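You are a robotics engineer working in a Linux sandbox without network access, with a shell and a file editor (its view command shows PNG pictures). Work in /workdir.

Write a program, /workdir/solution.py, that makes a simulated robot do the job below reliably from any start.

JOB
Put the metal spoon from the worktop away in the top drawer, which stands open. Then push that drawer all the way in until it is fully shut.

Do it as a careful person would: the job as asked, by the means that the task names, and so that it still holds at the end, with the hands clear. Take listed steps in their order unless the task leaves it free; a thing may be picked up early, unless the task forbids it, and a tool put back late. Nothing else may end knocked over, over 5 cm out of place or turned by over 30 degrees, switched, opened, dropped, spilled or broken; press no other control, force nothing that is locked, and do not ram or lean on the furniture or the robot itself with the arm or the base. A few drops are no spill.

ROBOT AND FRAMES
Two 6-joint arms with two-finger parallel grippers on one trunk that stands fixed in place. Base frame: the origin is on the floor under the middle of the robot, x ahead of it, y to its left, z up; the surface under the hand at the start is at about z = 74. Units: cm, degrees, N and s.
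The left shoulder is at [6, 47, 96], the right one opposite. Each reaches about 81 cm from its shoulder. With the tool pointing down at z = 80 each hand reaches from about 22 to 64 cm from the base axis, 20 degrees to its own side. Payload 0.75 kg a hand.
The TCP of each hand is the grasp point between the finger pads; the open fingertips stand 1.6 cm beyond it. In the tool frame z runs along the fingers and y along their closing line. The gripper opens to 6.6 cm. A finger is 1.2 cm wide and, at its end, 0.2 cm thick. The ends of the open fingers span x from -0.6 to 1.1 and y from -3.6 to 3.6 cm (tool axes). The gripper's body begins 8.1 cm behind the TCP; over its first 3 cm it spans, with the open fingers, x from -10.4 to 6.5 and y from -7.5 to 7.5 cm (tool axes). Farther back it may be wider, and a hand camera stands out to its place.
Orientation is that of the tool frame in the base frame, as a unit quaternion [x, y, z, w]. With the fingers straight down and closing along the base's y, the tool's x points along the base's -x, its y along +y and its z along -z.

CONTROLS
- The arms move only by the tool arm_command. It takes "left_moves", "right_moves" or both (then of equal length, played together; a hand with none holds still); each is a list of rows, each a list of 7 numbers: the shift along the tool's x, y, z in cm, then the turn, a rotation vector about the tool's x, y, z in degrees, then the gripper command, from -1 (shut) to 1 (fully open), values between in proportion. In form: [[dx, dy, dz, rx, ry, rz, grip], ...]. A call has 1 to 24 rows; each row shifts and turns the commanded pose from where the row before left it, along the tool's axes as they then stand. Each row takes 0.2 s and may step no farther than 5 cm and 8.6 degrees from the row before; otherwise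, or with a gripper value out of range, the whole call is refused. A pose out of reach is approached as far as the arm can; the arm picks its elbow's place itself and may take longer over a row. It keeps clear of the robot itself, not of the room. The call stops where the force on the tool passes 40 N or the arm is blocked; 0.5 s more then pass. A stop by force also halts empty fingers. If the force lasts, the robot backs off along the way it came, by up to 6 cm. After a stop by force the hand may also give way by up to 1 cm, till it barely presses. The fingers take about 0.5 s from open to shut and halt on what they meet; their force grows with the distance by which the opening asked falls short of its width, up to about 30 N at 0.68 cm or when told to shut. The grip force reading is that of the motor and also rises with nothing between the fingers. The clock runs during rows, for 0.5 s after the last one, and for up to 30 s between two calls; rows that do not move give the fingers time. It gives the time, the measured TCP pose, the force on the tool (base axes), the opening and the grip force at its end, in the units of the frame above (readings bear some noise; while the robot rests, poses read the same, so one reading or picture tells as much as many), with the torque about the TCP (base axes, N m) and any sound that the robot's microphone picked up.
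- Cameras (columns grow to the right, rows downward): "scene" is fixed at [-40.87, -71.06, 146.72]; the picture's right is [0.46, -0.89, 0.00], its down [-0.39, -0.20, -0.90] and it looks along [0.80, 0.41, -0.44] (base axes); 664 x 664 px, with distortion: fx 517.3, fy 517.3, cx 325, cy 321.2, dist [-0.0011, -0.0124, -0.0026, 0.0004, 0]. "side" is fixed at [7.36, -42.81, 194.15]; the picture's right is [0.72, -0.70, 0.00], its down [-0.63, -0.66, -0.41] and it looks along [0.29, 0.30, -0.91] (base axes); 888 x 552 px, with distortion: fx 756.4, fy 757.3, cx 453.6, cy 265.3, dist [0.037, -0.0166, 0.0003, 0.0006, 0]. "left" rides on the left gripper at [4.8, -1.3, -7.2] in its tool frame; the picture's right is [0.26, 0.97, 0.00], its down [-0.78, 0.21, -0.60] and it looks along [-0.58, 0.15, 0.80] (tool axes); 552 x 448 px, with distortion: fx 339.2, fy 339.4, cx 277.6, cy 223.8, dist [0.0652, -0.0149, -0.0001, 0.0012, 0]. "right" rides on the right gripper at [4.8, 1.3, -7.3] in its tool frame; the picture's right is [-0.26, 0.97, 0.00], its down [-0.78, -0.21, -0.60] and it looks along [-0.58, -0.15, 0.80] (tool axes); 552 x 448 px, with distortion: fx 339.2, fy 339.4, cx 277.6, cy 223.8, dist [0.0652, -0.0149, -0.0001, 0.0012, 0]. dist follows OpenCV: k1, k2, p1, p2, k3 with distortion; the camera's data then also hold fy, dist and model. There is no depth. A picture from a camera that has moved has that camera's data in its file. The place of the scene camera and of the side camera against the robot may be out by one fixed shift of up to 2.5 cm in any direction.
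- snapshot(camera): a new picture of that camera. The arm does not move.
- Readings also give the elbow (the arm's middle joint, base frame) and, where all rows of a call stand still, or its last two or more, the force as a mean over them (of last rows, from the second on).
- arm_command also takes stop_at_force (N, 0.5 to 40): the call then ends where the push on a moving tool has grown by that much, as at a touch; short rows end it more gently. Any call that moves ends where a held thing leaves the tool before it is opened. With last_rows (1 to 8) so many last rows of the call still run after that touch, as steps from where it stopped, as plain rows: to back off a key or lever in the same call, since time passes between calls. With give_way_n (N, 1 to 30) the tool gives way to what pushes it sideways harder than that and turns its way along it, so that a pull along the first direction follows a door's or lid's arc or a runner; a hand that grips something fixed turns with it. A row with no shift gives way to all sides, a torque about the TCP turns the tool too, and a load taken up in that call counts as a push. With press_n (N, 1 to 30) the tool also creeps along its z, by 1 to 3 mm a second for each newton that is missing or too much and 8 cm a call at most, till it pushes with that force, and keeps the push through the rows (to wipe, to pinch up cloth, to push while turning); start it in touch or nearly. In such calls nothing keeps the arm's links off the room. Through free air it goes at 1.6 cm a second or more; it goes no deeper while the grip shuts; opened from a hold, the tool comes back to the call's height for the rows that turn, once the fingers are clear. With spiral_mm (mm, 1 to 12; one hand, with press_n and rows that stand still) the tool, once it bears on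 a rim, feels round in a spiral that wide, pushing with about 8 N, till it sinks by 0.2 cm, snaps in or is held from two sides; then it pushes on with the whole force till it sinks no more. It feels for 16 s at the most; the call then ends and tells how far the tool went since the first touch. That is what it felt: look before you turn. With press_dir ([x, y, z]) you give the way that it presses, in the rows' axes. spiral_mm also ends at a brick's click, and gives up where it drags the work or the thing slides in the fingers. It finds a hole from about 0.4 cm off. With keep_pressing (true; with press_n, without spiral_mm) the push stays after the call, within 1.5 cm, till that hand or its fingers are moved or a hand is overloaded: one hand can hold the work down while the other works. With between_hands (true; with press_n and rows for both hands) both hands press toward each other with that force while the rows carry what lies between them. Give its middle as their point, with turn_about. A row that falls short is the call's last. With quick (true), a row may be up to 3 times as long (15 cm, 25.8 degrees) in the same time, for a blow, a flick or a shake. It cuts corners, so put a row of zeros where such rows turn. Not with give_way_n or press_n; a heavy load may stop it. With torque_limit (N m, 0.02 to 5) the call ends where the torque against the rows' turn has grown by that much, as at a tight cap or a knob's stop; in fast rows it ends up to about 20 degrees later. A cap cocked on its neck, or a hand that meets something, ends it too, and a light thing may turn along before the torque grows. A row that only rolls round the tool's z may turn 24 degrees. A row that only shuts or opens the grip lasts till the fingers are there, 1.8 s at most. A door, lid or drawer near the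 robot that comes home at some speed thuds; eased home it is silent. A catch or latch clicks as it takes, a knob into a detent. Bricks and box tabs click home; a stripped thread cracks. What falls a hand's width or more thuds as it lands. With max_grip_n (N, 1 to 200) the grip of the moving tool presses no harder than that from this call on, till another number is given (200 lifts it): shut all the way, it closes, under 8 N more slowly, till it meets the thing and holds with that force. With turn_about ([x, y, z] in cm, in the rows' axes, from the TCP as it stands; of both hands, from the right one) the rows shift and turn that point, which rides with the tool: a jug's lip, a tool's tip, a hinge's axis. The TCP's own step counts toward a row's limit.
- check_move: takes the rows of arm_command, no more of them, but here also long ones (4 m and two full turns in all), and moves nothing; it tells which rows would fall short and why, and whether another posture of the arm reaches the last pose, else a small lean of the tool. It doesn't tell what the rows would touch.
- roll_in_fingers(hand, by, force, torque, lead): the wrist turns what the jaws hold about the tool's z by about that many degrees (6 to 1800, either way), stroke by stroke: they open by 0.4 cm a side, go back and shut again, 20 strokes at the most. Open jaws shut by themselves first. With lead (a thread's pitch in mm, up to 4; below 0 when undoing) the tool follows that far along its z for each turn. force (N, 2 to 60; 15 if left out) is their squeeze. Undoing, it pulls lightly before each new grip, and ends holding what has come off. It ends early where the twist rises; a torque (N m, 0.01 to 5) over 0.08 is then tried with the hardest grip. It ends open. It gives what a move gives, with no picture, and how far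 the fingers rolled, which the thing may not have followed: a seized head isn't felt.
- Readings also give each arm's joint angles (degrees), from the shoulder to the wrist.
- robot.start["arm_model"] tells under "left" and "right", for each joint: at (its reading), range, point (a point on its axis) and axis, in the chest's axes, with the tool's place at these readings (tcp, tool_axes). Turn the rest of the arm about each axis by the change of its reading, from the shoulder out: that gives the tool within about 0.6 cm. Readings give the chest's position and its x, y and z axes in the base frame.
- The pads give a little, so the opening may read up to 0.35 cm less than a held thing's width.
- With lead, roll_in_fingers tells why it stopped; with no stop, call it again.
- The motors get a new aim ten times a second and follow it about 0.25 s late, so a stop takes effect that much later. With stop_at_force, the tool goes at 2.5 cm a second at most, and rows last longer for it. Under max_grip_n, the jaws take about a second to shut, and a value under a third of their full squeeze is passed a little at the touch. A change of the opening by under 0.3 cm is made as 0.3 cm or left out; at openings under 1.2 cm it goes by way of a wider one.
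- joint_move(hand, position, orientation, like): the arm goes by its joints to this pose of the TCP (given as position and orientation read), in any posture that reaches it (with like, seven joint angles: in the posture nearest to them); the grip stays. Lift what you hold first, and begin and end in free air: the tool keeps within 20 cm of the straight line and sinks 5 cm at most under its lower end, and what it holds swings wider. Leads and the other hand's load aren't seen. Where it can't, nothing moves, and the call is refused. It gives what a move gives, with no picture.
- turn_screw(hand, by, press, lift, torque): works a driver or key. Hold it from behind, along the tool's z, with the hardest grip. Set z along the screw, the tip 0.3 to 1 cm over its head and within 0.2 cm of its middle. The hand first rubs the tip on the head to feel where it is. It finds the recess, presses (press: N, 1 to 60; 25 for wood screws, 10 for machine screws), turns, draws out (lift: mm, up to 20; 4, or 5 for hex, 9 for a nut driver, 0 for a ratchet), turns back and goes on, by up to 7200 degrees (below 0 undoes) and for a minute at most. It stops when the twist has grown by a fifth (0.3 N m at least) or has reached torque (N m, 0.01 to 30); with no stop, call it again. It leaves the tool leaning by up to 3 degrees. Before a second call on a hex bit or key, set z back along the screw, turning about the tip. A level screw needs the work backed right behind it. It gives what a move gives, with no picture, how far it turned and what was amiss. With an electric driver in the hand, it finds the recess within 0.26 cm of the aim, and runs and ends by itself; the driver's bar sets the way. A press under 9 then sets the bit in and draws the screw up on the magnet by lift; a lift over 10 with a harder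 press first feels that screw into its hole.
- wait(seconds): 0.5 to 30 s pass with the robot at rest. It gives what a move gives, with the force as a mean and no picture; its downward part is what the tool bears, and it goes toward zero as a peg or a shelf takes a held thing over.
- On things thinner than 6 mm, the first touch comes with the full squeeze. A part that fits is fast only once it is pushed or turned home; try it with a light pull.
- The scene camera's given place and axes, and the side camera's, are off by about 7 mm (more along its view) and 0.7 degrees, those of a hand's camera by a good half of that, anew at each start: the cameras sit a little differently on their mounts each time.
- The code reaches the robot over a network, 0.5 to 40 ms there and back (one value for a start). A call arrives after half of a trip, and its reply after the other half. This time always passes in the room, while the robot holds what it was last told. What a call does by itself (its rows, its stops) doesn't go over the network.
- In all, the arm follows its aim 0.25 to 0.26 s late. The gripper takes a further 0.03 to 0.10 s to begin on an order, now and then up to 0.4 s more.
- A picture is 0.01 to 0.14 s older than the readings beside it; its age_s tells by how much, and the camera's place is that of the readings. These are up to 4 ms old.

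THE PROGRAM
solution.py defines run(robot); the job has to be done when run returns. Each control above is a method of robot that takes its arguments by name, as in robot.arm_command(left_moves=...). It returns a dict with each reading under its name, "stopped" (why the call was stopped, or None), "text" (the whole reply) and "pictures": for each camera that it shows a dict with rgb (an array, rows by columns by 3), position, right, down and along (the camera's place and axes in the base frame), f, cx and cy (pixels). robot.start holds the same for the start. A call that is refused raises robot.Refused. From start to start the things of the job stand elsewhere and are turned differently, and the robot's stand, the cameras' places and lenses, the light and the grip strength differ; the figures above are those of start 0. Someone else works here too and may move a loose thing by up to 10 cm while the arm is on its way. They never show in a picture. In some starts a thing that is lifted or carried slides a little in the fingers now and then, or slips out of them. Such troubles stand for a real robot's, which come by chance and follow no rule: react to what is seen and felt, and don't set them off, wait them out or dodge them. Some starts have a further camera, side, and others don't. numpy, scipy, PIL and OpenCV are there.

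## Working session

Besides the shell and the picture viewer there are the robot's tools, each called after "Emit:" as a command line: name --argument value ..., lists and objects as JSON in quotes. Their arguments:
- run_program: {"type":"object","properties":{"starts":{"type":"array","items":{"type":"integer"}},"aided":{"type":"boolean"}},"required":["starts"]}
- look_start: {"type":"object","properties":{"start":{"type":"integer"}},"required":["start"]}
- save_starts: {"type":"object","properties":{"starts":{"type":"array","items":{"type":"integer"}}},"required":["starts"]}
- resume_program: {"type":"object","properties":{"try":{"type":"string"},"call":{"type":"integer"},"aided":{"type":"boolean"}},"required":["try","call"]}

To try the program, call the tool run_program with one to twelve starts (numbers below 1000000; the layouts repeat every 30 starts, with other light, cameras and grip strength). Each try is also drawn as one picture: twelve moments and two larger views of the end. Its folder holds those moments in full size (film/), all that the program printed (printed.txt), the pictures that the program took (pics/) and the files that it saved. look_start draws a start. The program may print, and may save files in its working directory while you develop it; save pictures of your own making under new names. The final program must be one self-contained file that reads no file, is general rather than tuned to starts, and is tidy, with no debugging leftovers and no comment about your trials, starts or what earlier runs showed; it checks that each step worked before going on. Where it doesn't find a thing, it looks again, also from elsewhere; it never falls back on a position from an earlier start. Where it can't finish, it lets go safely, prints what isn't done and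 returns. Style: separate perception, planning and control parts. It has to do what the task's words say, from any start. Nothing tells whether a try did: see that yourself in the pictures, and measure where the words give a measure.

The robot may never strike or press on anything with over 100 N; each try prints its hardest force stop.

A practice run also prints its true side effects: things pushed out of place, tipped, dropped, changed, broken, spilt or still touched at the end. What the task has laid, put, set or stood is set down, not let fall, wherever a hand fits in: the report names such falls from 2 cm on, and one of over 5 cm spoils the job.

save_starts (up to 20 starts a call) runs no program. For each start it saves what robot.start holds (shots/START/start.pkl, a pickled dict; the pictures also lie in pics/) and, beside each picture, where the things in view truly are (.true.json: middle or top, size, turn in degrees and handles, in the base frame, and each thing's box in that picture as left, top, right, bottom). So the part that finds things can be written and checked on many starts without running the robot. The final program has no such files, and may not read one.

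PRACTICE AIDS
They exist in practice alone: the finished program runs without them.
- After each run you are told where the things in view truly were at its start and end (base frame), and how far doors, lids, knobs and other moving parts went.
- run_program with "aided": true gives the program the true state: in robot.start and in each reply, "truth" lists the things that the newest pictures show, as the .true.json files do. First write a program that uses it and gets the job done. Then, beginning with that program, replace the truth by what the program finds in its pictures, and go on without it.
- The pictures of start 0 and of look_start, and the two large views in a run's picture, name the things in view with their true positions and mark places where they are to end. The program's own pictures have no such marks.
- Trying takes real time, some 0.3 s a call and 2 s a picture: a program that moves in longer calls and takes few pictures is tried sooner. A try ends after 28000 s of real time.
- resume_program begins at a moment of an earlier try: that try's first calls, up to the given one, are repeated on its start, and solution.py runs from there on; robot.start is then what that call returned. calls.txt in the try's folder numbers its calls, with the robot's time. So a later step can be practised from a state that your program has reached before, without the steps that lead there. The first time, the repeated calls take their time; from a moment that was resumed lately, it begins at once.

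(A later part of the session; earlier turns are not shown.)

```bash
cd /workdir && cat build.sh && ./build.sh final && wc -l solution.py && sed -n 1,330p solution.py
```

```text
#!/bin/sh
cd /workdir; cat src/*.py > solution.py; [ "$1" = final ] || cat dev/wrap.py $2 >> solution.py; python -m py_compile solution.py && wc -l solution.py
940 solution.py
940 solution.py
"""Put the metal spoon away in the open top drawer, then push the drawer shut.

Parts: geometry, perception (pictures to places), planning (places to poses),
control (poses to robot calls) and the job that ties them together.
Lengths are in cm, angles in degrees, forces in N.
"""
import contextlib
import copy
from typing import NamedTuple

import cv2
import numpy as np
from scipy import ndimage
from scipy.spatial.transform import Rotation


# ------------------------------------------------------------------ geometry

UP = np.array([0.0, 0.0, 1.0])

# The sink unit in its own frame: u runs inward from the worktop's front edge,
# v to the left from the top drawer's middle, z up from the floor.
WORKTOP_Z, WORKTOP_UNDER_Z, WORKTOP_END_V, WORKTOP_DEPTH = 91.0, 88.1, 30.3, 56.0
SINK_U, SINK_V = 9.2, -40.6
FRONT_U, FRONT_BACK_U, FRONT_HALF = 3.7, 5.5, 27.5
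FRONT_TOP_Z, FRONT_FOOT_Z = 87.9, 73.6
BOX_U, BOX_HALF, BOX_OUTER_HALF = 6.9, 23.0, 24.5
BOX_TOP_Z, BOX_FLOOR_Z = 85.0, 76.8
BAR_U, BAR_HALF, TOP_BAR_Z, SECOND_BAR_Z = 0.3, 9.0, 80.5, 65.9
FULL_TRAVEL = 47.5

# The spoon in its own frame: x runs from its middle toward the bowl.
SPOON_HALF = 9.45
BOWL_X, BOWL_AXES, BOWL_RIM_Z = 6.3, (3.15, 1.95), 1.35
HANDLE_X = (-9.45, -7.5, -5.0, -2.6, 0.0, 3.3)
HANDLE_HALF = (0.55, 0.57, 0.52, 0.4, 0.3, 0.22)
HANDLE_Z = (0.35, 0.15, 0.25, 0.65, 1.1, 1.4)
HANDLE_MIDDLE_Z = 1.1

# One finger as a wedge in the tool frame, with y measured from its pad.
TIP_BEYOND = 1.6
FINGER = np.array([[x, y, z] for z, half, thick in ((TIP_BEYOND, 0.6, 0.2), (-5.0, 2.3, 3.6))
                   for x in (-half, half) for y in (0, thick)])


def level(heading):
    """Level unit vector(s) at the given heading(s)."""
    angle = np.radians(heading)
    return np.stack([np.cos(angle), np.sin(angle), np.zeros_like(angle)], -1)


def bearing(vector):
    return np.degrees(np.arctan2(vector[1], vector[0]))


def wrap(angle, period=360):
    return (angle + period / 2) % period - period / 2


def level_axes(heading):
    """Rows: ahead, left and up at the given heading."""
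    return np.array([level(heading), level(heading + 90), UP])


def normalised(vectors):
    return vectors / np.linalg.norm(vectors, axis=-1, keepdims=True)


def at_height(point, z):
    return np.array([point[0], point[1], z])


class Unit(NamedTuple):
    """Where the sink unit stands, and how far its top drawer is out."""
    origin: np.ndarray
    heading: float
    opening: float

    def to_base(self, u, v, z):
        return self.origin + np.array([u, v, z]) @ level_axes(self.heading)

    def to_local(self, points):
        return np.moveaxis((points - self.origin) @ level_axes(self.heading).T, -1, 0)

    def on_worktop(self, points):
        u, v, _ = self.to_local(points)
        clear_of_sink = (v > SINK_V - 5) | (u < SINK_U + 4)
        return (u > -4) & (u < WORKTOP_DEPTH) & (v < WORKTOP_END_V) & clear_of_sink

    def in_drawer(self, points):
        u, v, _ = self.to_local(points)
        return (u > BOX_U - self.opening - 3) & (u < 8) & (np.abs(v) < BOX_HALF + 2)


class Spoon(NamedTuple):
    """A sighting: the middle on the surface below, the way to the bowl."""
    middle: np.ndarray
    heading: float
    score: float

    def point(self, x):
        return self.middle + x * level(self.heading)

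    def distance(self, other):
        """How far the farther end lies from the same end of the other."""
        ends = (-SPOON_HALF, SPOON_HALF)
        return max(np.linalg.norm(self.point(x) - other.point(x)) for x in ends)


# --------------------------------------------------------- perception: views

HANDS = ("left", "right")


class View:
    """One picture with its camera, and how far that camera's pose may be out."""

    def __init__(self, name, picture, readings):
        self.name, self.on_hand = name, name in HANDS
        self.turn_error, self.shift_error = (3.0, 0.6) if self.on_hand else (0.6, 1.6)
        self.rgb = np.ascontiguousarray(picture["rgb"], np.uint8)
        self.position = np.array(picture["position"], float)
        self.axes = np.array([picture[k] for k in ("right", "down", "along")], float)
        self.focal = np.array([picture["f"], picture.get("fy", picture["f"])], float)
        self.centre = np.array([picture["cx"], picture["cy"]], float)
        self.dist = np.array(picture.get("dist", np.zeros(5)), float)
        self.gray = cv2.cvtColor(self.rgb, cv2.COLOR_RGB2GRAY).astype(np.float32)
        self.clear = self._not_robot()
        self.unhidden = self.clear | self._far_from_fingers(readings)

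    def _not_robot(self):
        """The robot is both dark and broad."""
        smooth = cv2.GaussianBlur(self.gray, (0, 0), 1.0)
        dark = (smooth < 0.45 * np.percentile(smooth, 85)).astype(np.uint8)
        broad = cv2.morphologyEx(dark, cv2.MORPH_OPEN, disc(11 if self.on_hand else 4))
        tips = dark & cv2.dilate(broad, disc(16 if self.on_hand else 6))
        return cv2.dilate(tips, disc(4 if self.on_hand else 2)) == 0

    def _far_from_fingers(self, readings):
        """Where a hand's camera cannot be seeing its own fingers, however dark it is."""
        near = np.full(self.gray.shape, not self.on_hand, np.uint8)
        if self.on_hand:
            tool = Rotation.from_quat(readings[self.name + "_orientation"])
            finger = FINGER + [0, readings[self.name + "_gripper_width"] / 2, 0]
            for corners in (finger, finger * [1, -1, 1]):
                pixels = self.project(tool.apply(corners) + readings[self.name + "_position"])
                hull = cv2.convexHull(np.rint(pixels).astype(np.int32))
                cv2.fillConvexPoly(near, hull, 1)
                cv2.polylines(near, [hull], True, 1, 56)
        return near == 0

    def placed(self, position, axes):
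        """The same picture, with the camera's pose set right."""
        view = copy.copy(self)
        view.position, view.axes = position, axes
        return view

    def project(self, points):
        local = (points - self.position) @ self.axes.T
        flat = local[..., :2] / np.maximum(local[..., 2:], 1e-3)
        x, y = flat[..., 0], flat[..., 1]
        k1, k2, p1, p2, k3 = self.dist
        r2 = np.minimum(x * x + y * y, 1.5)
        gain = 1 + r2 * (k1 + r2 * (k2 + r2 * k3))
        bent = np.stack([x * gain + 2 * p1 * x * y + p2 * (r2 + 2 * x * x),
                         y * gain + 2 * p2 * x * y + p1 * (r2 + 2 * y * y)], -1)
        return np.where(local[..., 2:] > 1, bent * self.focal + self.centre, -1e3)

    def rays(self, pixels):
        flat = ((pixels - self.centre) / self.focal).reshape(-1, 1, 2)
        flat = cv2.undistortPoints(flat, np.eye(3), self.dist).reshape(pixels.shape)
        return normalised(np.concatenate([flat, np.ones_like(flat[..., :1])], -1) @ self.axes)

    def straight_edges(self):
        """The rays to both ends of each straight edge that is not the robot's."""
        gray = cv2.GaussianBlur(self.gray, (0, 0), 0.6)
        gray = np.clip(gray * 160 / max(np.percentile(gray, 75), 1), 0, 255).astype(np.uint8)
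        found = cv2.createLineSegmentDetector(cv2.LSD_REFINE_STD, 0.8, 0.6, 1.0).detect(gray)[0]
        if found is None:
            return np.zeros((0, 2, 3))
        ends = found.reshape(-1, 2, 2).astype(float)
        column, row = ends.mean(1).T
        clear = ndimage.map_coordinates(self.clear, [row, column], order=0, mode="nearest")
        keep = clear & (np.linalg.norm(ends[:, 1] - ends[:, 0], axis=1) > 12)
        return self.rays(ends)[keep]


def disc(radius):
    return cv2.getStructuringElement(cv2.MORPH_ELLIPSE, (2 * radius + 1,) * 2)


# ------------------------------------------------- perception: the sink unit

class Edge(NamedTuple):
    """A level edge of the unit, running along u (axis 0) or v (axis 1)."""
    axis: int
    offset: float
    z: float
    start: float
    end: float
    slides: bool


UNIT_EDGES = [
    Edge(1, 0, WORKTOP_Z, -50, WORKTOP_END_V, False),
    Edge(1, 0, WORKTOP_UNDER_Z, -50, WORKTOP_END_V, False),
    Edge(0, WORKTOP_END_V, WORKTOP_Z, 0, 45, False),
    Edge(0, SINK_V, WORKTOP_Z, SINK_U + 2, 45, False),
    Edge(1, SINK_U, WORKTOP_Z, SINK_V - 25, SINK_V - 2, False),
    Edge(1, FRONT_U, FRONT_FOOT_Z, -50, -FRONT_HALF, False),
    Edge(1, BAR_U, SECOND_BAR_Z, -BAR_HALF, BAR_HALF, False),
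    Edge(1, BAR_U, TOP_BAR_Z, -BAR_HALF, BAR_HALF, True),
    Edge(1, FRONT_U, FRONT_TOP_Z, -FRONT_HALF, FRONT_HALF, True),
    Edge(1, FRONT_BACK_U, FRONT_TOP_Z, -FRONT_HALF, FRONT_HALF, True),
    Edge(1, FRONT_U, FRONT_FOOT_Z, -FRONT_HALF, FRONT_HALF, True),
    Edge(1, BOX_U, BOX_TOP_Z, -BOX_HALF, BOX_HALF, True),
    Edge(1, BOX_U, BOX_FLOOR_Z, -BOX_HALF, BOX_HALF, True),
] + [Edge(0, side * half, z, BOX_U, BOX_U + 28, True) for side in (-1, 1) for half, z in
     ((BOX_OUTER_HALF, BOX_TOP_Z), (BOX_HALF, BOX_TOP_Z), (BOX_HALF, BOX_FLOOR_Z))]


def misalignment(edges, directions):
    """Angle by which each edge misses the vanishing point of each direction."""
    normals = normalised(np.cross(edges[:, 0], edges[:, 1]))
    middles = normalised(edges.sum(1))
    sine = np.abs(directions @ normals.T) / np.sqrt(1.0001 - (directions @ middles.T) ** 2)
    return np.degrees(sine)


def squareness(edges, frames, tolerance):
    """Share of all edge length that runs along the axes of each frame."""
    length = np.linalg.norm(edges[:, 0] - edges[:, 1], axis=1)
    miss = misalignment(edges, frames).min(-2)
    return np.exp(-0.5 * (miss / tolerance) ** 2) @ length / (length.sum() + 1.0)


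def square_up(view, edges, heading):
    """The turn of the camera that sets the room's edges square to the heading."""
    axes, best = level_axes(heading), np.zeros(3)
    steps = np.stack(np.meshgrid(*[np.arange(-6, 7)] * 3), -1).reshape(-1, 3)
    for step, tolerance in ((view.turn_error / 2, 1.3), (view.turn_error / 10, 0.6)):
        turns = best + steps * step
        frames = axes @ Rotation.from_rotvec(turns, degrees=True).as_matrix()
        prior = 0.006 * ((turns / view.turn_error) ** 2).sum(1)
        best = turns[np.argmax(squareness(edges, frames, tolerance) - prior)]
    return Rotation.from_rotvec(best, degrees=True)


def likely_headings(views, edges):
    """Headings for a unit that faces the robot, from the room's main directions."""
    angles = np.arange(0, 90, 0.5)
    frames = np.array([level_axes(a) for a in angles])
    votes = sum(squareness(e, frames, 1 + v.turn_error / 1.5) / v.turn_error ** 2
                for v, e in zip(views, edges))
    peaks = np.flatnonzero(votes == ndimage.maximum_filter1d(votes, 41, mode="wrap"))
    peaks = peaks[np.argsort(-votes[peaks])[:2]]
    return [h for a in angles[peaks] for h in a + np.arange(-180, 91, 90) if abs(h) < 100]


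def edge_support(position, edges, heading, us, vs, openings):
    """Length of the unit's edges that a view bears out, per [u, v, opening]."""
    axes = level_axes(heading)
    runs = misalignment(edges, axes[:2]) < 2.5
    below = (edges[..., 2] < -0.15).all(1)
    step = us[1] - us[0]
    shifts = np.round(openings / step).astype(int)
    grids = (us[0] + step * np.arange(-shifts.max(), len(us)), vs)
    maps = np.zeros((2, len(grids[0]), len(vs)), np.float32)
    for edge in UNIT_EDGES:
        rays = edges[runs[edge.axis] & below]
        ends = (position + rays * (edge.z - position[2]) / rays[..., 2:]) @ axes.T
        along, across = ends[..., edge.axis], ends[..., 1 - edge.axis].mean(1, keepdims=True)
        overlap = (np.minimum(along.max(1, keepdims=True), grids[edge.axis] + edge.end)
                   - np.maximum(along.min(1, keepdims=True), grids[edge.axis] + edge.start))
        gap = across - grids[1 - edge.axis] - edge.offset
        near = np.exp(-0.5 * (gap / (0.3 + step / 3)) ** 2)
        support = np.minimum(np.maximum(overlap, 0).T @ near, edge.end - edge.start)
        maps[int(edge.slides)] += support.T if edge.axis else support
    rows = np.arange(len(us)) + shifts.max()
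    return maps[0][rows][..., None] + maps[1][rows[:, None] - shifts].transpose(0, 2, 1)


def with_play(support, play):
    """Support where the camera may be out by about `play` grid steps."""
    reach = int(np.ceil(2 * play))
    for axis in (0, 1):
        shifted = (np.roll(support, k, axis) * (1 - 0.04 * (k / play) ** 2)
                   for k in range(-reach, reach + 1))
        support = np.maximum.reduce(list(shifted))
    return support


class UnitFit(NamedTuple):
    """`rival` is the support of the best fit that puts the unit somewhere else."""
    unit: Unit
    views: list
    support: float
    rival: float


def fit_unit(views, edges, heading, centre, span, step, openings):
    """Best place of the unit near `centre`, and the views set right against it."""
    turns = [square_up(v, e, heading) for v, e in zip(views, edges)]
    axes = level_axes(heading)
    us, vs = ((axes @ centre)[:2, None] + np.arange(-span, span + step / 2, step))
    each = [edge_support(v.position, e @ t.as_matrix().T, heading, us, vs, openings)
            for v, e, t in zip(views, edges, turns)]
    total = sum(with_play(s, v.shift_error / step) for s, v in zip(each, views))
    i, j, k = np.unravel_index(np.argmax(total), total.shape)
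    distance = np.hypot(us[:, None] - us[i], vs - vs[j])
    others = (distance > 6)[..., None] | (np.abs(openings - openings[k]) > 5)

    places, weights = [], []
    for view, support in zip(views, each):
        near = support[..., k] * np.maximum(1 - 0.04 * (distance / view.shift_error) ** 2, 0)
        a, b = np.unravel_index(np.argmax(near), near.shape)
        places.append(np.array([us[a], vs[b], 0]) @ axes)
        weights.append(near[a, b] ** 2 + 1e-6)
    weights = np.array(weights)
    origin = np.average(places, 0, weights / [v.shift_error ** 2 for v in views])
    twist = np.average([t.as_rotvec(degrees=True)[2] for t in turns], 0,
                       weights / [v.turn_error ** 2 for v in views])
    righted = [v.placed(v.position + origin - p, t.apply(v.axes))
               for v, t, p in zip(views, turns, places)]
    unit = Unit(origin, heading - twist, openings[k])
    return UnitFit(unit, righted, total[i, j, k], total[others].max(initial=0))


def find_unit(views):
    """The best fit of the unit, with its drawer out, anywhere ahead of the robot."""
```

```bash
cd /workdir && sed -n 330,640p solution.py
```

```text
    """The best fit of the unit, with its drawer out, anywhere ahead of the robot."""
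    edges = [view.straight_edges() for view in views]
    openings = np.arange(12, FULL_TRAVEL + 1)
    fits = sorted((fit_unit(views, edges, heading, np.array([55.0, 0, 0]), 60, 1.0, openings)
                   for heading in likely_headings(views, edges)), key=lambda fit: -fit.support)
    best = fits[0]
    rival = max([best.rival] + [fit.support for fit in fits[1:]])
    unit = best.unit
    fine = fit_unit(views, edges, unit.heading, unit.origin, 8, 0.5,
                    unit.opening + np.arange(-3, 3.1, 0.5))
    return fine._replace(support=best.support, rival=rival)


# ----------------------------------------------------- perception: the spoon

DIRECTIONS = 12


def spoon_outline():
    """Rows of [x, y, z, facing]: three arcs of the bowl, two sides of the handle."""
    turn = np.radians(np.linspace(-150, 150, 27))
    bowl = np.column_stack([
        BOWL_X + BOWL_AXES[0] * np.cos(turn), BOWL_AXES[1] * np.sin(turn),
        np.full_like(turn, BOWL_RIM_Z),
        np.degrees(np.arctan2(BOWL_AXES[0] * np.sin(turn), BOWL_AXES[1] * np.cos(turn)))])
    x = np.linspace(HANDLE_X[0] + 0.6, HANDLE_X[-1] - 0.4, 18)
    half, z = np.interp(x, HANDLE_X, HANDLE_HALF), np.interp(x, HANDLE_X, HANDLE_Z)
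    sides = [np.column_stack([x, side * half, z, np.full_like(x, 90 * side)]) for side in (1, -1)]
    return np.vstack([bowl, *sides]), np.repeat(np.eye(5), [9, 9, 9, len(x), len(x)], axis=0)


OUTLINE, OUTLINE_PARTS = spoon_outline()
BESIDE = OUTLINE + 1.3 * np.pad(level(OUTLINE[:, 3]), ((0, 0), (0, 1)))
BEYOND = np.array([[end * (SPOON_HALF + gap), y, 0.5, 90] for end in (-1, 1)
                   for gap in (1.5, 2.5, 3.5) for y in (-0.6, 0, 0.6)])


def edge_strength(rgb, seen):
    """How sharp an edge runs through each pixel, 0 to 1, and the way it faces."""
    tone = np.log(rgb + 30)
    hue = cv2.GaussianBlur(tone - tone.mean(2, keepdims=True), (0, 0), 2.0)
    cast = np.median(hue[seen > 0], axis=0) if seen.any() else 0
    coloured = cv2.dilate((np.linalg.norm(hue - cast, axis=2) > 0.14).astype(np.uint8), disc(2))
    shade = cv2.GaussianBlur(tone.mean(2), (0, 0), 0.7)
    dx, dy = (cv2.Sobel(shade, cv2.CV_32F, *order) / 8 for order in ((1, 0), (0, 1)))
    energy = dx ** 2 + dy ** 2
    return energy / (energy + 0.017 ** 2) * seen * (1 - coloured), np.arctan2(dy, dx)


class EdgeMap:
    """A view laid flat just above a level surface: its colourless edges, by direction.

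    Spoon poses on it are rows of [x, y, heading, lift, pitch, roll]. Lift and pitch
    take up errors in the camera's pose; the lift runs along the line of sight.
    """

    def __init__(self, view, centre, reach):
        self.eye, self.surface_z = view.position, centre[2]
        self.corner = centre + [-reach, -reach, HANDLE_MIDDLE_Z]
        self.scale = np.clip(0.7 * view.focal[0] / (self.eye[2] - centre[2]), 8, 24)
        steps = np.arange(0, 2 * reach, 1 / self.scale)
        self.grid = self.corner + np.stack(np.broadcast_arrays(steps, steps[:, None], 0.0), -1)
        pixels = view.project(self.grid).astype(np.float32)
        rgb = cv2.remap(cv2.GaussianBlur(view.rgb.astype(np.float32), (0, 0), 0.6),
                        pixels, None, cv2.INTER_LINEAR, None, cv2.BORDER_REPLICATE)
        seen = cv2.remap(view.unhidden.astype(np.uint8), pixels, None, cv2.INTER_NEAREST)
        self.seen = cv2.erode(seen, disc(2), borderValue=0).astype(np.float32)
        self.strength, facing = edge_strength(rgb, self.seen)
        layers = [self.strength * np.cos(facing - k * np.pi / DIRECTIONS) ** 8
                  for k in range(DIRECTIONS)]
        self.tight, self.loose = (np.array([self.blurred(self.widened(layer, play), play * 0.6)
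                                            for layer in layers]) for play in (0.12, 0.35))

    def blurred(self, layer, width):
        return cv2.GaussianBlur(layer, (0, 0), width * self.scale)

    def widened(self, layer, width):
        return cv2.dilate(layer, disc(round(width * self.scale)))

    def flattened(self, poses, points):
        """Where on the map the camera sees these points of a spoon at each pose."""
        x, y, heading, lift, pitch, roll = poses.T[..., None]
        cos, sin = np.cos(np.radians(heading)), np.sin(np.radians(heading))
        along, across, up = points.T[:3]
        across, up = across - np.radians(roll) * up, up + np.radians(roll) * across
        drop = self.eye[2] - self.corner[2]
        nearer = 1 - lift / drop
        rays = np.stack([(x - self.eye[0]) * nearer + cos * along - sin * across,
                         (y - self.eye[1]) * nearer + sin * along + cos * across], -1)
        depth = self.eye[2] - (self.surface_z + up + lift + np.radians(pitch) * along)
        return self.eye[:2] + rays * (drop / np.maximum(depth, 1))[..., None]

    def sample(self, layers, poses, points):
        cells = np.rint((self.flattened(poses, points) - self.corner[:2]) * self.scale)
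        column, row = np.clip(cells, 0, len(self.seen) - 1).astype(int).transpose(2, 0, 1)
        layer = np.rint((poses[:, 2:3] + points[:, 3]) * DIRECTIONS / 180).astype(int) % DIRECTIONS
        return layers[layer, row, column], self.seen[row, column]

    def likeness(self, layers, poses):
        """Up to 1: edges all round the outline, and none beside or beyond it."""
        on, seen = self.sample(layers, poses, OUTLINE)
        beside, beyond = (edges + 0.45 * (1 - known) for edges, known in
                          (self.sample(self.tight, poses, points) for points in (BESIDE, BEYOND)))
        parts = ((on - 0.7 * beside) * seen) @ OUTLINE_PARTS
        parts /= np.maximum(seen @ OUTLINE_PARTS, 0.6 * OUTLINE_PARTS.sum(0))
        score = 0.7 * parts.mean(1) + 0.3 * parts.min(1) - 0.3 * beyond.mean(1)
        usual = [0.15 + 0.035 * (self.eye[2] - self.surface_z), 4, 15]
        return score - 0.01 * ((poses[:, 3:] / usual) ** 2).sum(1)


def bowl_seeds(edge_map, allowed):
    """Poses, in every heading, that put the bowl where the map is busy."""
    stride = round(0.75 * edge_map.scale)
    busy = edge_map.blurred(edge_map.strength, 1.2)[::stride, ::stride]
    busy = busy - cv2.GaussianBlur(busy, (0, 0), 4)
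    places = edge_map.grid[::stride, ::stride]
    keep = allowed(places) & (busy > 0.03)
    places = places[keep][np.argsort(-busy[keep])[:400]]
    headings = np.arange(0, 360, 4.0)
    middles = (places[:, None] - BOWL_X * level(headings)).reshape(-1, 3)
    poses = np.zeros((len(middles), 6))
    poses[:, :2], poses[:, 2] = middles[:, :2], np.tile(headings, len(places))
    return poses[allowed(middles)]


def polish(edge_map, pose):
    """Climb to the best pose nearby, by trials that narrow round the best ones."""
    random = np.random.default_rng(0)
    spread = np.diag([0.5, 0.5, 3.0, 0.6, 3.5, 10.0]) ** 2
    for _ in range(10):
        trials = np.vstack([pose, random.multivariate_normal(pose, spread, 300)])
        scores = edge_map.likeness(edge_map.tight, trials)
        order = np.argsort(-scores)
        pose, spread = trials[order[0]], 0.35 * spread + 0.65 * np.cov(trials[order[:25]].T)
    return Spoon(np.array([*pose[:2], edge_map.surface_z]), pose[2], scores[order[0]])


def find_spoon(view, unit, spot, reach, least, expected=None):
    """The best likeness of the spoon on the surface round `spot`, if at least `least`.

    Between likenesses that are nearly as good, the one at the expected place wins.
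    """
    allowed = unit.on_worktop if spot[2] == WORKTOP_Z else unit.in_drawer
    edge_map = EdgeMap(view, spot, reach)
    seeds = bowl_seeds(edge_map, allowed)
    scores = edge_map.likeness(edge_map.loose, seeds)
    found = []
    while len(seeds) and len(found) < 6:
        seed = seeds[np.argmax(scores)]
        found.append(polish(edge_map, seed))
        gaps = seeds - seed
        others = (np.hypot(gaps[:, 0], gaps[:, 1]) > 1.0) | (np.abs(wrap(gaps[:, 2])) > 20)
        seeds, scores = seeds[others], scores[others]
    if expected:
        found.append(polish(edge_map, np.array([*expected.middle[:2], expected.heading, 0, 0, 0])))

    def merit(spoon):
        return spoon.score - (0.03 * min(spoon.distance(expected), 4) if expected else 0)

    return max((spoon for spoon in found if spoon.score >= least), key=merit, default=None)


# ------------------------------------------------------------------ planning

WRIST_TO_TCP, WRIST_REACH, ROLL_LIMIT = 20.0, 58.0, 170.0
GRIPPER_BODY = np.array([[x, y, -8.1] for x in (-10.4, 6.5) for y in (-7.5, 7.5)])
CLEAR_Z = WORKTOP_Z + 9.5
GRIP_X = 1.0
LAY_V, PUSH_V, PUSH_Z = -8.0, -15.0, 82.5
HOME_U = FRONT_U - TIP_BEYOND
NO_LEAN = np.zeros(3)


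class Pose(NamedTuple):
    """The fingers point down but for the lean; the camera looks toward the heading."""
    position: np.ndarray
    heading: float
    lean: np.ndarray

    def axes(self):
        ahead = level(self.heading)
        upright = np.column_stack([-ahead, np.cross(UP, ahead), -UP])
        return Rotation.from_rotvec(np.cross(self.lean, UP), degrees=True).as_matrix() @ upright

    def wrist(self):
        return self.position - WRIST_TO_TCP * self.axes()[:, 2]


def grip_error(pose, spoon):
    """How far the fingers are off the grip: along the handle, across it, and turned."""
    along, across, _ = level_axes(spoon.heading) @ (pose.position - spoon.point(GRIP_X))
    return np.abs([along, across, wrap(pose.heading - spoon.heading)])


class Planner:
    """Poses for the arm that hangs from this shoulder."""

    def __init__(self, shoulder):
        self.shoulder = shoulder

    def distance(self, point):
        return np.hypot(*(point - self.shoulder)[:2])

    def outward(self, point):
        return bearing(point - self.shoulder)

    def reaching(self, position, heading, lean=NO_LEAN):
        """The pose, leant outward as far as the reach needs and within the wrist's roll."""
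        for extra in range(45):
            pose = Pose(position, heading, lean + extra * level(self.outward(position)))
            if np.linalg.norm(pose.wrist() - self.shoulder) < WRIST_REACH:
                break
        arm = self.outward(pose.wrist())
        return pose._replace(heading=arm + np.clip(wrap(heading - arm), -ROLL_LIMIT, ROLL_LIMIT))

    @staticmethod
    def same_roll(goal, pose):
        """The goal, but not if it takes the wrist the long way round."""
        if abs(goal.heading - pose.heading) < 90:
            return goal
        return goal._replace(heading=pose.heading)

    def above(self, pose, lean=NO_LEAN):
        return self.reaching(at_height(pose.position, CLEAR_Z), pose.heading, lean)

    def drawn_in(self, direction, radius, rise):
        return self.reaching(self.shoulder + radius * level(direction) + rise * UP, direction)

    def looking_at(self, spot, swing=0.0):
        """A pose from which the hand's camera sees all round the spot."""
        heading = self.outward(spot) + swing
        place = spot - 12 * level(heading)
        radius = np.clip(self.distance(place), 26, 37 if spot[2] == WORKTOP_Z else 44)
        place = self.shoulder + radius * level(self.outward(place))
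        return self.reaching(at_height(place, spot[2] + 27), heading)

    def search_spots(self, unit):
        """Places on the worktop that the arm can reach, nearest first, then the drawer."""
        spots = [unit.to_base(u, v, WORKTOP_Z) for u in (10, 28) for v in range(-46, 20, 16)]
        spots = [spot for spot in spots if 28 < self.distance(spot) < 66]
        return sorted(spots, key=self.distance) + [self.laying_spot(unit)]

    def over_handle(self, spoon, height, setback=0.0):
        """Fingers across the handle, with the bowl ahead of the camera."""
        return self.reaching(spoon.point(GRIP_X - setback) + height * UP, spoon.heading)

    def fits_in_drawer(self, unit, spoon):
        """Whether the gripper can go down to a spoon that lies in the drawer, and lift it."""
        pose = self.over_handle(spoon, TIP_BEYOND)
        body = pose.position + GRIPPER_BODY @ pose.axes().T
        u, v, _ = unit.to_local(np.vstack([body, spoon.point(-SPOON_HALF)]))
        return ((u > BOX_U - unit.opening + 1) & (u < -2) & (np.abs(v) < BOX_HALF + 2)).all()

    @staticmethod
    def laying_spot(unit):
        return unit.to_base((FRONT_BACK_U - unit.opening) / 2, LAY_V, BOX_FLOOR_Z)

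    def over_drawer(self, unit, z):
        return self.reaching(at_height(self.laying_spot(unit), z), unit.heading + 90)

    def before_edge(self, unit):
        """Where the spoon, turned already, leaves the worktop with the drawer below it."""
        return self.reaching(unit.to_base(7, LAY_V - 2, CLEAR_Z), unit.heading + 90)

    def pushing(self, unit, u):
        """Fingertips toward the drawer's front, ever flatter so as to pass under the worktop."""
        lean = np.interp(u, [-24, -6], [25, 65]) * level(unit.heading)
        return self.reaching(unit.to_base(u, PUSH_V, PUSH_Z), unit.heading + 90, lean)

    def closing(self, unit):
        """Poses from before the open drawer's front to a little short of home."""
        return [self.pushing(unit, HOME_U - 5 - out) for out in np.linspace(unit.opening, 0, 8)]

    def resting(self, unit):
        """Clear of the unit, in front of it."""
        return self.reaching(unit.to_base(-25, PUSH_V, CLEAR_Z + 4), unit.heading + 20)


# ------------------------------------------------------------------- control

FULL_WIDTH = 6.6
ROWS_PER_CALL = 24


class Arm:
    """Drives one arm from its measured pose; keeps its readings and what happened."""

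    def __init__(self, robot, side):
        self.robot, self.side, self.readings = robot, side, robot.start
        chest = np.array(robot.start["chest position"])
        self.shoulder = chest + robot.start["arm_model"][side]["point"][1]
        self.opening = FULL_WIDTH
        self.heard, self.was_stopped = "", False

    def forget_events(self):
        self.heard, self.was_stopped = "", False

    @property
    def position(self):
        return np.array(self.readings[self.side + "_position"], float)

    @property
    def axes(self):
        return Rotation.from_quat(self.readings[self.side + "_orientation"]).as_matrix()

    @property
    def width(self):
        return self.readings[self.side + "_gripper_width"]

    @property
    def pose(self):
```

```bash
cd /workdir && sed -n 640,960p solution.py
```

```text
    def pose(self):
        """The heading is counted on from the arm's own, as the wrist rolls."""
        across, _, along = self.axes.T
        lean = level(bearing(along)) * np.degrees(np.arccos(min(1.0, -along[2])))
        ahead = Rotation.from_rotvec(np.cross(UP, lean), degrees=True).apply(-across)
        arm = bearing(self.position - WRIST_TO_TCP * along - self.shoulder)
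        return Pose(self.position, arm + wrap(bearing(ahead) - arm), lean)

    def look(self, camera=None):
        name = camera or self.side
        return View(name, self.robot.snapshot(camera=name)["pictures"][name], self.readings)

    def _play(self, steps, **options):
        """True if all steps ran, False if the robot stopped them."""
        grip = 2 * self.opening / FULL_WIDTH - 1
        rows = [[*map(float, step), grip] for step in steps]
        for first in range(0, len(rows), ROWS_PER_CALL):
            moves = {self.side + "_moves": rows[first:first + ROWS_PER_CALL]}
            self.readings = self.robot.arm_command(**moves, **options)
            self.heard += self.readings["text"].partition("heard:")[2].partition("\n")[0]
            if self.readings["stopped"]:
                self.was_stopped = True
                return False
        return True

    def move(self, *goals, step=3.0):
        """Go through the poses, by at most `step` a row."""
        path = [self.pose]
        for goal in goals:
            start = path[-1]
            turn = abs(goal.heading - start.heading) + np.linalg.norm(goal.lean - start.lean)
            count = 1 + int(max(np.linalg.norm(goal.position - start.position) / step, turn / 7))
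            path += [Pose(*(a + (b - a) * (k + 1) / count for a, b in zip(start, goal)))
                     for k in range(count)]
        return self._play([
            [*(b.position - a.position) @ a.axes(),
             *Rotation.from_matrix(a.axes().T @ b.axes()).as_rotvec(degrees=True)]
            for a, b in zip(path, path[1:])])

    def set_opening(self, opening):
        self.opening = opening
        self._play(np.zeros((3, 6)))

    def stroke(self, shift, direction, force):
        """Shift the hand while it presses along the direction."""
        steps = [[*shift @ self.axes / 8, 0, 0, 0]] * 8
        self._play(steps, press_n=force, press_dir=(direction @ self.axes).tolist())

    def press(self, direction, force, limit, least_gain=0.12):
        """Creep along the direction. True once the hand is held up, False after `limit`."""
        start = self.position
        for _ in range(20):
            before = self.position
            self.stroke(np.zeros(3), direction, force)
            if (self.position - before) @ direction < least_gain:
                return True
            if (self.position - start) @ direction > limit:
                break
        return False

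    def ease(self):
        """Take the push off the fingertips."""
        self._play([[0, 0, -0.4, 0, 0, 0]])


# ----------------------------------------------------------------------- job

APPROACH = ((18.0, 8.0), (10.0, 4.0), (5.5, 0.0))  # height over the spoon, setback
GRASP_OPENING, RELEASE_OPENING, EMPTY_WIDTH = 4.3, 3.0, 0.06
FLATTENING_STROKES = (-2, -2, -2, 5, 3)
LIKENESS_FIXED, LIKENESS_FAR, LIKENESS_NEAR = 0.47, 0.45, 0.36
PUSH_FORCES = (6, 12, 20)
ATTEMPTS = 8


class Unfinished(Exception):
    """A step cannot be done."""


class Job:
    def __init__(self, robot):
        self.start = robot.start
        self.arm, self.idle_arm = Arm(robot, "right"), Arm(robot, "left")
        self.plan = Planner(self.arm.shoulder)
        self.unit, self.fixed_views = None, []
        self.has_spoon = False
        self.to_do = ["put the spoon in the top drawer", "shut the top drawer"]

    def do(self):
        self.locate_unit()
        for step in (self.put_spoon_away, self.shut_drawer):
            step()
            self.to_do.pop(0)

    def give_up(self):
        """Set down what the hand holds, and take the hand clear."""
        if self.has_spoon:
            self.set_down(self.spot_below()[2])
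        self.rise()

    # Getting about

    def rise(self):
        """Go straight up till the hand is clear of the worktop and all that is low on it."""
        if self.arm.position[2] < CLEAR_Z - 2:
            self.arm.move(self.plan.above(self.arm.pose), step=1.5)

    def travel(self, goal, opening=FULL_WIDTH):
        """Take the empty hand to the goal, over the top of things."""
        way = [self.plan.above(goal, goal.lean), goal] if goal.position[2] < CLEAR_Z else [goal]
        for _ in range(3):
            self.rise()
            self.arm.opening = opening
            if self.arm.move(*way):
                return
        raise Unfinished("the arm is blocked")

    def carry(self, *goals, step):
        """Take the spoon through the poses. False if it is lost on the way."""
        for _ in range(3):
            arrived = self.arm.move(*goals, step=step)
            if not self.check_grip():
                return False
            if arrived:
                return True
        raise Unfinished("the arm is blocked")

    # Finding things

    def locate_unit(self):
        """Draw the idle arm in, then look from ever more places till one fit stands out."""
        pictures = self.start["pictures"]
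        fixed = [name for name in pictures if name not in HANDS]
        views = [View(name, pictures[name], self.start) for name in pictures if name in HANDS]
        self.idle_arm.move(Planner(self.idle_arm.shoulder).drawn_in(-45, 25, 16))
        views.append(self.idle_arm.look())
        for direction in (45, 15, 70, 30, 0):
            self.travel(self.plan.drawn_in(direction, 34, 23))
            views.append(self.arm.look())
            fit = find_unit(views + [self.arm.look(name) for name in fixed])
            if fit.support > 500 and fit.rival < 0.92 * fit.support:
                self.unit = fit.unit
                self.fixed_views = [view for view in fit.views if not view.on_hand]
                return
        raise Unfinished("the open drawer was not found")

    def sightings(self, last_spot):
        """The outcome of one look after another: at the last place first, then all round."""
        middle = self.unit.to_base(18, -22, WORKTOP_Z)
        for swing in (0, -35, 35):
            if last_spot is not None:
                yield self.look_at(last_spot, swing)
            for known in self.fixed_views:
                view = self.arm.look(known.name).placed(known.position, known.axes)
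                yield find_spoon(view, self.unit, middle, 34, LIKENESS_FIXED)
            for spot in self.plan.search_spots(self.unit):
                yield self.look_at(spot, swing)

    def look_at(self, spot, swing):
        self.travel(self.plan.looking_at(spot, swing))
        return find_spoon(self.arm.look(), self.unit, spot, 28, LIKENESS_FAR)

    def look_again(self, spoon):
        """A fresh sighting from where the hand is now."""
        near = self.arm.position[2] - spoon.middle[2] < 8
        reach, least = (14, LIKENESS_NEAR) if near else (22, LIKENESS_FAR)
        return find_spoon(self.arm.look(), self.unit, spoon.middle, reach, least, spoon)

    def spot_below(self):
        place = self.arm.position
        over_drawer = self.unit.to_local(place)[0] < 0 and self.unit.in_drawer(place)
        return at_height(place, BOX_FLOOR_Z if over_drawer else WORKTOP_Z)

    # The spoon

    def check_grip(self):
        """A handle that has rolled flat shows no width, so a loss takes a stop or a thud too."""
        arm = self.arm
        if arm.width < EMPTY_WIDTH and (arm.was_stopped or "thud" in arm.heard):
            self.has_spoon = False
        return self.has_spoon

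    def put_spoon_away(self):
        """Done once the spoon is seen in the drawer. One that fell in is laid again."""
        last_spot, laid = None, False
        for attempts_left in reversed(range(ATTEMPTS)):
            spoon = next(filter(None, self.sightings(last_spot)), None)
            if spoon is None:
                raise Unfinished("the spoon was not found")
            in_drawer = spoon.middle[2] == BOX_FLOOR_Z
            can_retake = attempts_left and self.plan.fits_in_drawer(self.unit, spoon)
            if in_drawer and (laid or not can_retake):
                return
            laid = self.pick_up(spoon) and self.lay_in_drawer(in_drawer)
            last_spot = self.spot_below()
        raise Unfinished("the spoon could not be brought to the drawer")

    def approach(self, spoon):
        """Come down in stages, looking at each; begin again if the spoon has moved."""
        arm, last = self.arm, len(APPROACH) - 1
        stage, corrections = 0, 0
        for _ in range(12):
            goal = self.plan.over_handle(spoon, *APPROACH[stage])
            if stage == last:
                arm.opening = GRASP_OPENING
            if stage == 0:
                self.travel(goal)
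            elif not arm.move(self.plan.same_roll(goal, arm.pose), step=1.5):
                return None
            expected, spoon = spoon, self.look_again(spoon)
            if spoon is None:
                return None
            if spoon.distance(expected) > (4 if stage else 7):
                stage = 0
            elif stage < last:
                stage += 1
            elif corrections == 3 or (grip_error(arm.pose, spoon) < [0.6, 0.6, 20]).all():
                return spoon
            else:
                corrections += 1
        return None

    def pick_up(self, spoon):
        """Stand the fingertips on the surface on both sides of the handle, shut them and lift."""
        arm = self.arm
        spoon = self.approach(spoon)
        if spoon is None:
            return False
        arm.press(-UP, 5, 7)
        if arm.position[2] > spoon.middle[2] + TIP_BEYOND + 0.7:
            return False
        spoon = self.look_again(spoon)
        if spoon is None or (grip_error(arm.pose, spoon) > [2.8, 1.4, 28]).any():
            return False
        arm.ease()
        arm.set_opening(0)
        if arm.width < EMPTY_WIDTH:
            arm.set_opening(GRASP_OPENING)
            return False
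        self.has_spoon = True
        arm.forget_events()
        return self.carry(self.plan.above(arm.pose), step=1.5)

    def lay_in_drawer(self, from_drawer):
        """True if the spoon stayed in the fingers until it lay on the drawer's floor."""
        plan, unit = self.plan, self.unit
        way = [] if from_drawer else [plan.before_edge(unit)]
        return (self.carry(*way, plan.over_drawer(unit, CLEAR_Z - 1), step=2.0)
                and self.carry(plan.over_drawer(unit, BOX_FLOOR_Z + SPOON_HALF + 1), step=1.5)
                and self.set_down(BOX_FLOOR_Z))

    def set_down(self, surface_z):
        """Lower the spoon till it bears, draw it out flat if it hangs aslant, and let go.

        False if it left the fingers, or had to be let go, before it lay flat.
        """
        arm, flat_z = self.arm, surface_z + TIP_BEYOND + 1.0
        for length in FLATTENING_STROKES:
            arm.press(-UP, 5, 25, least_gain=0.9)
            if arm.position[2] < flat_z or not self.check_grip():
                break
            arm.stroke(length * level(arm.pose.heading), -UP, 8)
        arm.press(-UP, 6, 10)
        laid = self.check_grip() and arm.position[2] < flat_z
        arm.ease()
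        arm.set_opening(RELEASE_OPENING)
        self.has_spoon = False
        return laid

    # The drawer

    def shut_drawer(self):
        """Push the front with shut fingers, then draw back from under the worktop."""
        arm, plan, unit = self.arm, self.plan, self.unit
        way = plan.closing(unit)
        self.travel(way[0], 0)
        arm.forget_events()
        arm.move(*way[1:], step=1.0)
        shut = any(self.ease_home(force) for force in PUSH_FORCES)
        arm.move(plan.pushing(unit, unit.to_local(arm.position)[0] - 11), step=2.0)
        arm.move(plan.resting(unit))
        if not shut:
            raise Unfinished("the drawer did not go home")

    def ease_home(self, force):
        """Shut: the front stops at its place, and has latched or withstands the hardest push."""
        held_up = self.arm.press(level(self.unit.heading), force, 14)
        short = HOME_U - self.unit.to_local(self.arm.position)[0]
        return held_up and short < 3 and ("click" in self.arm.heard or force == PUSH_FORCES[-1])


def run(robot):
    job = Job(robot)
    try:
        job.do()
    except (Unfinished, robot.Refused) as trouble:
        print(f"Not done: {' and '.join(job.to_do)} ({trouble}).")
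        with contextlib.suppress(robot.Refused):
            job.give_up()
    else:
        print("The spoon lies in the top drawer, and the drawer is shut.")
```

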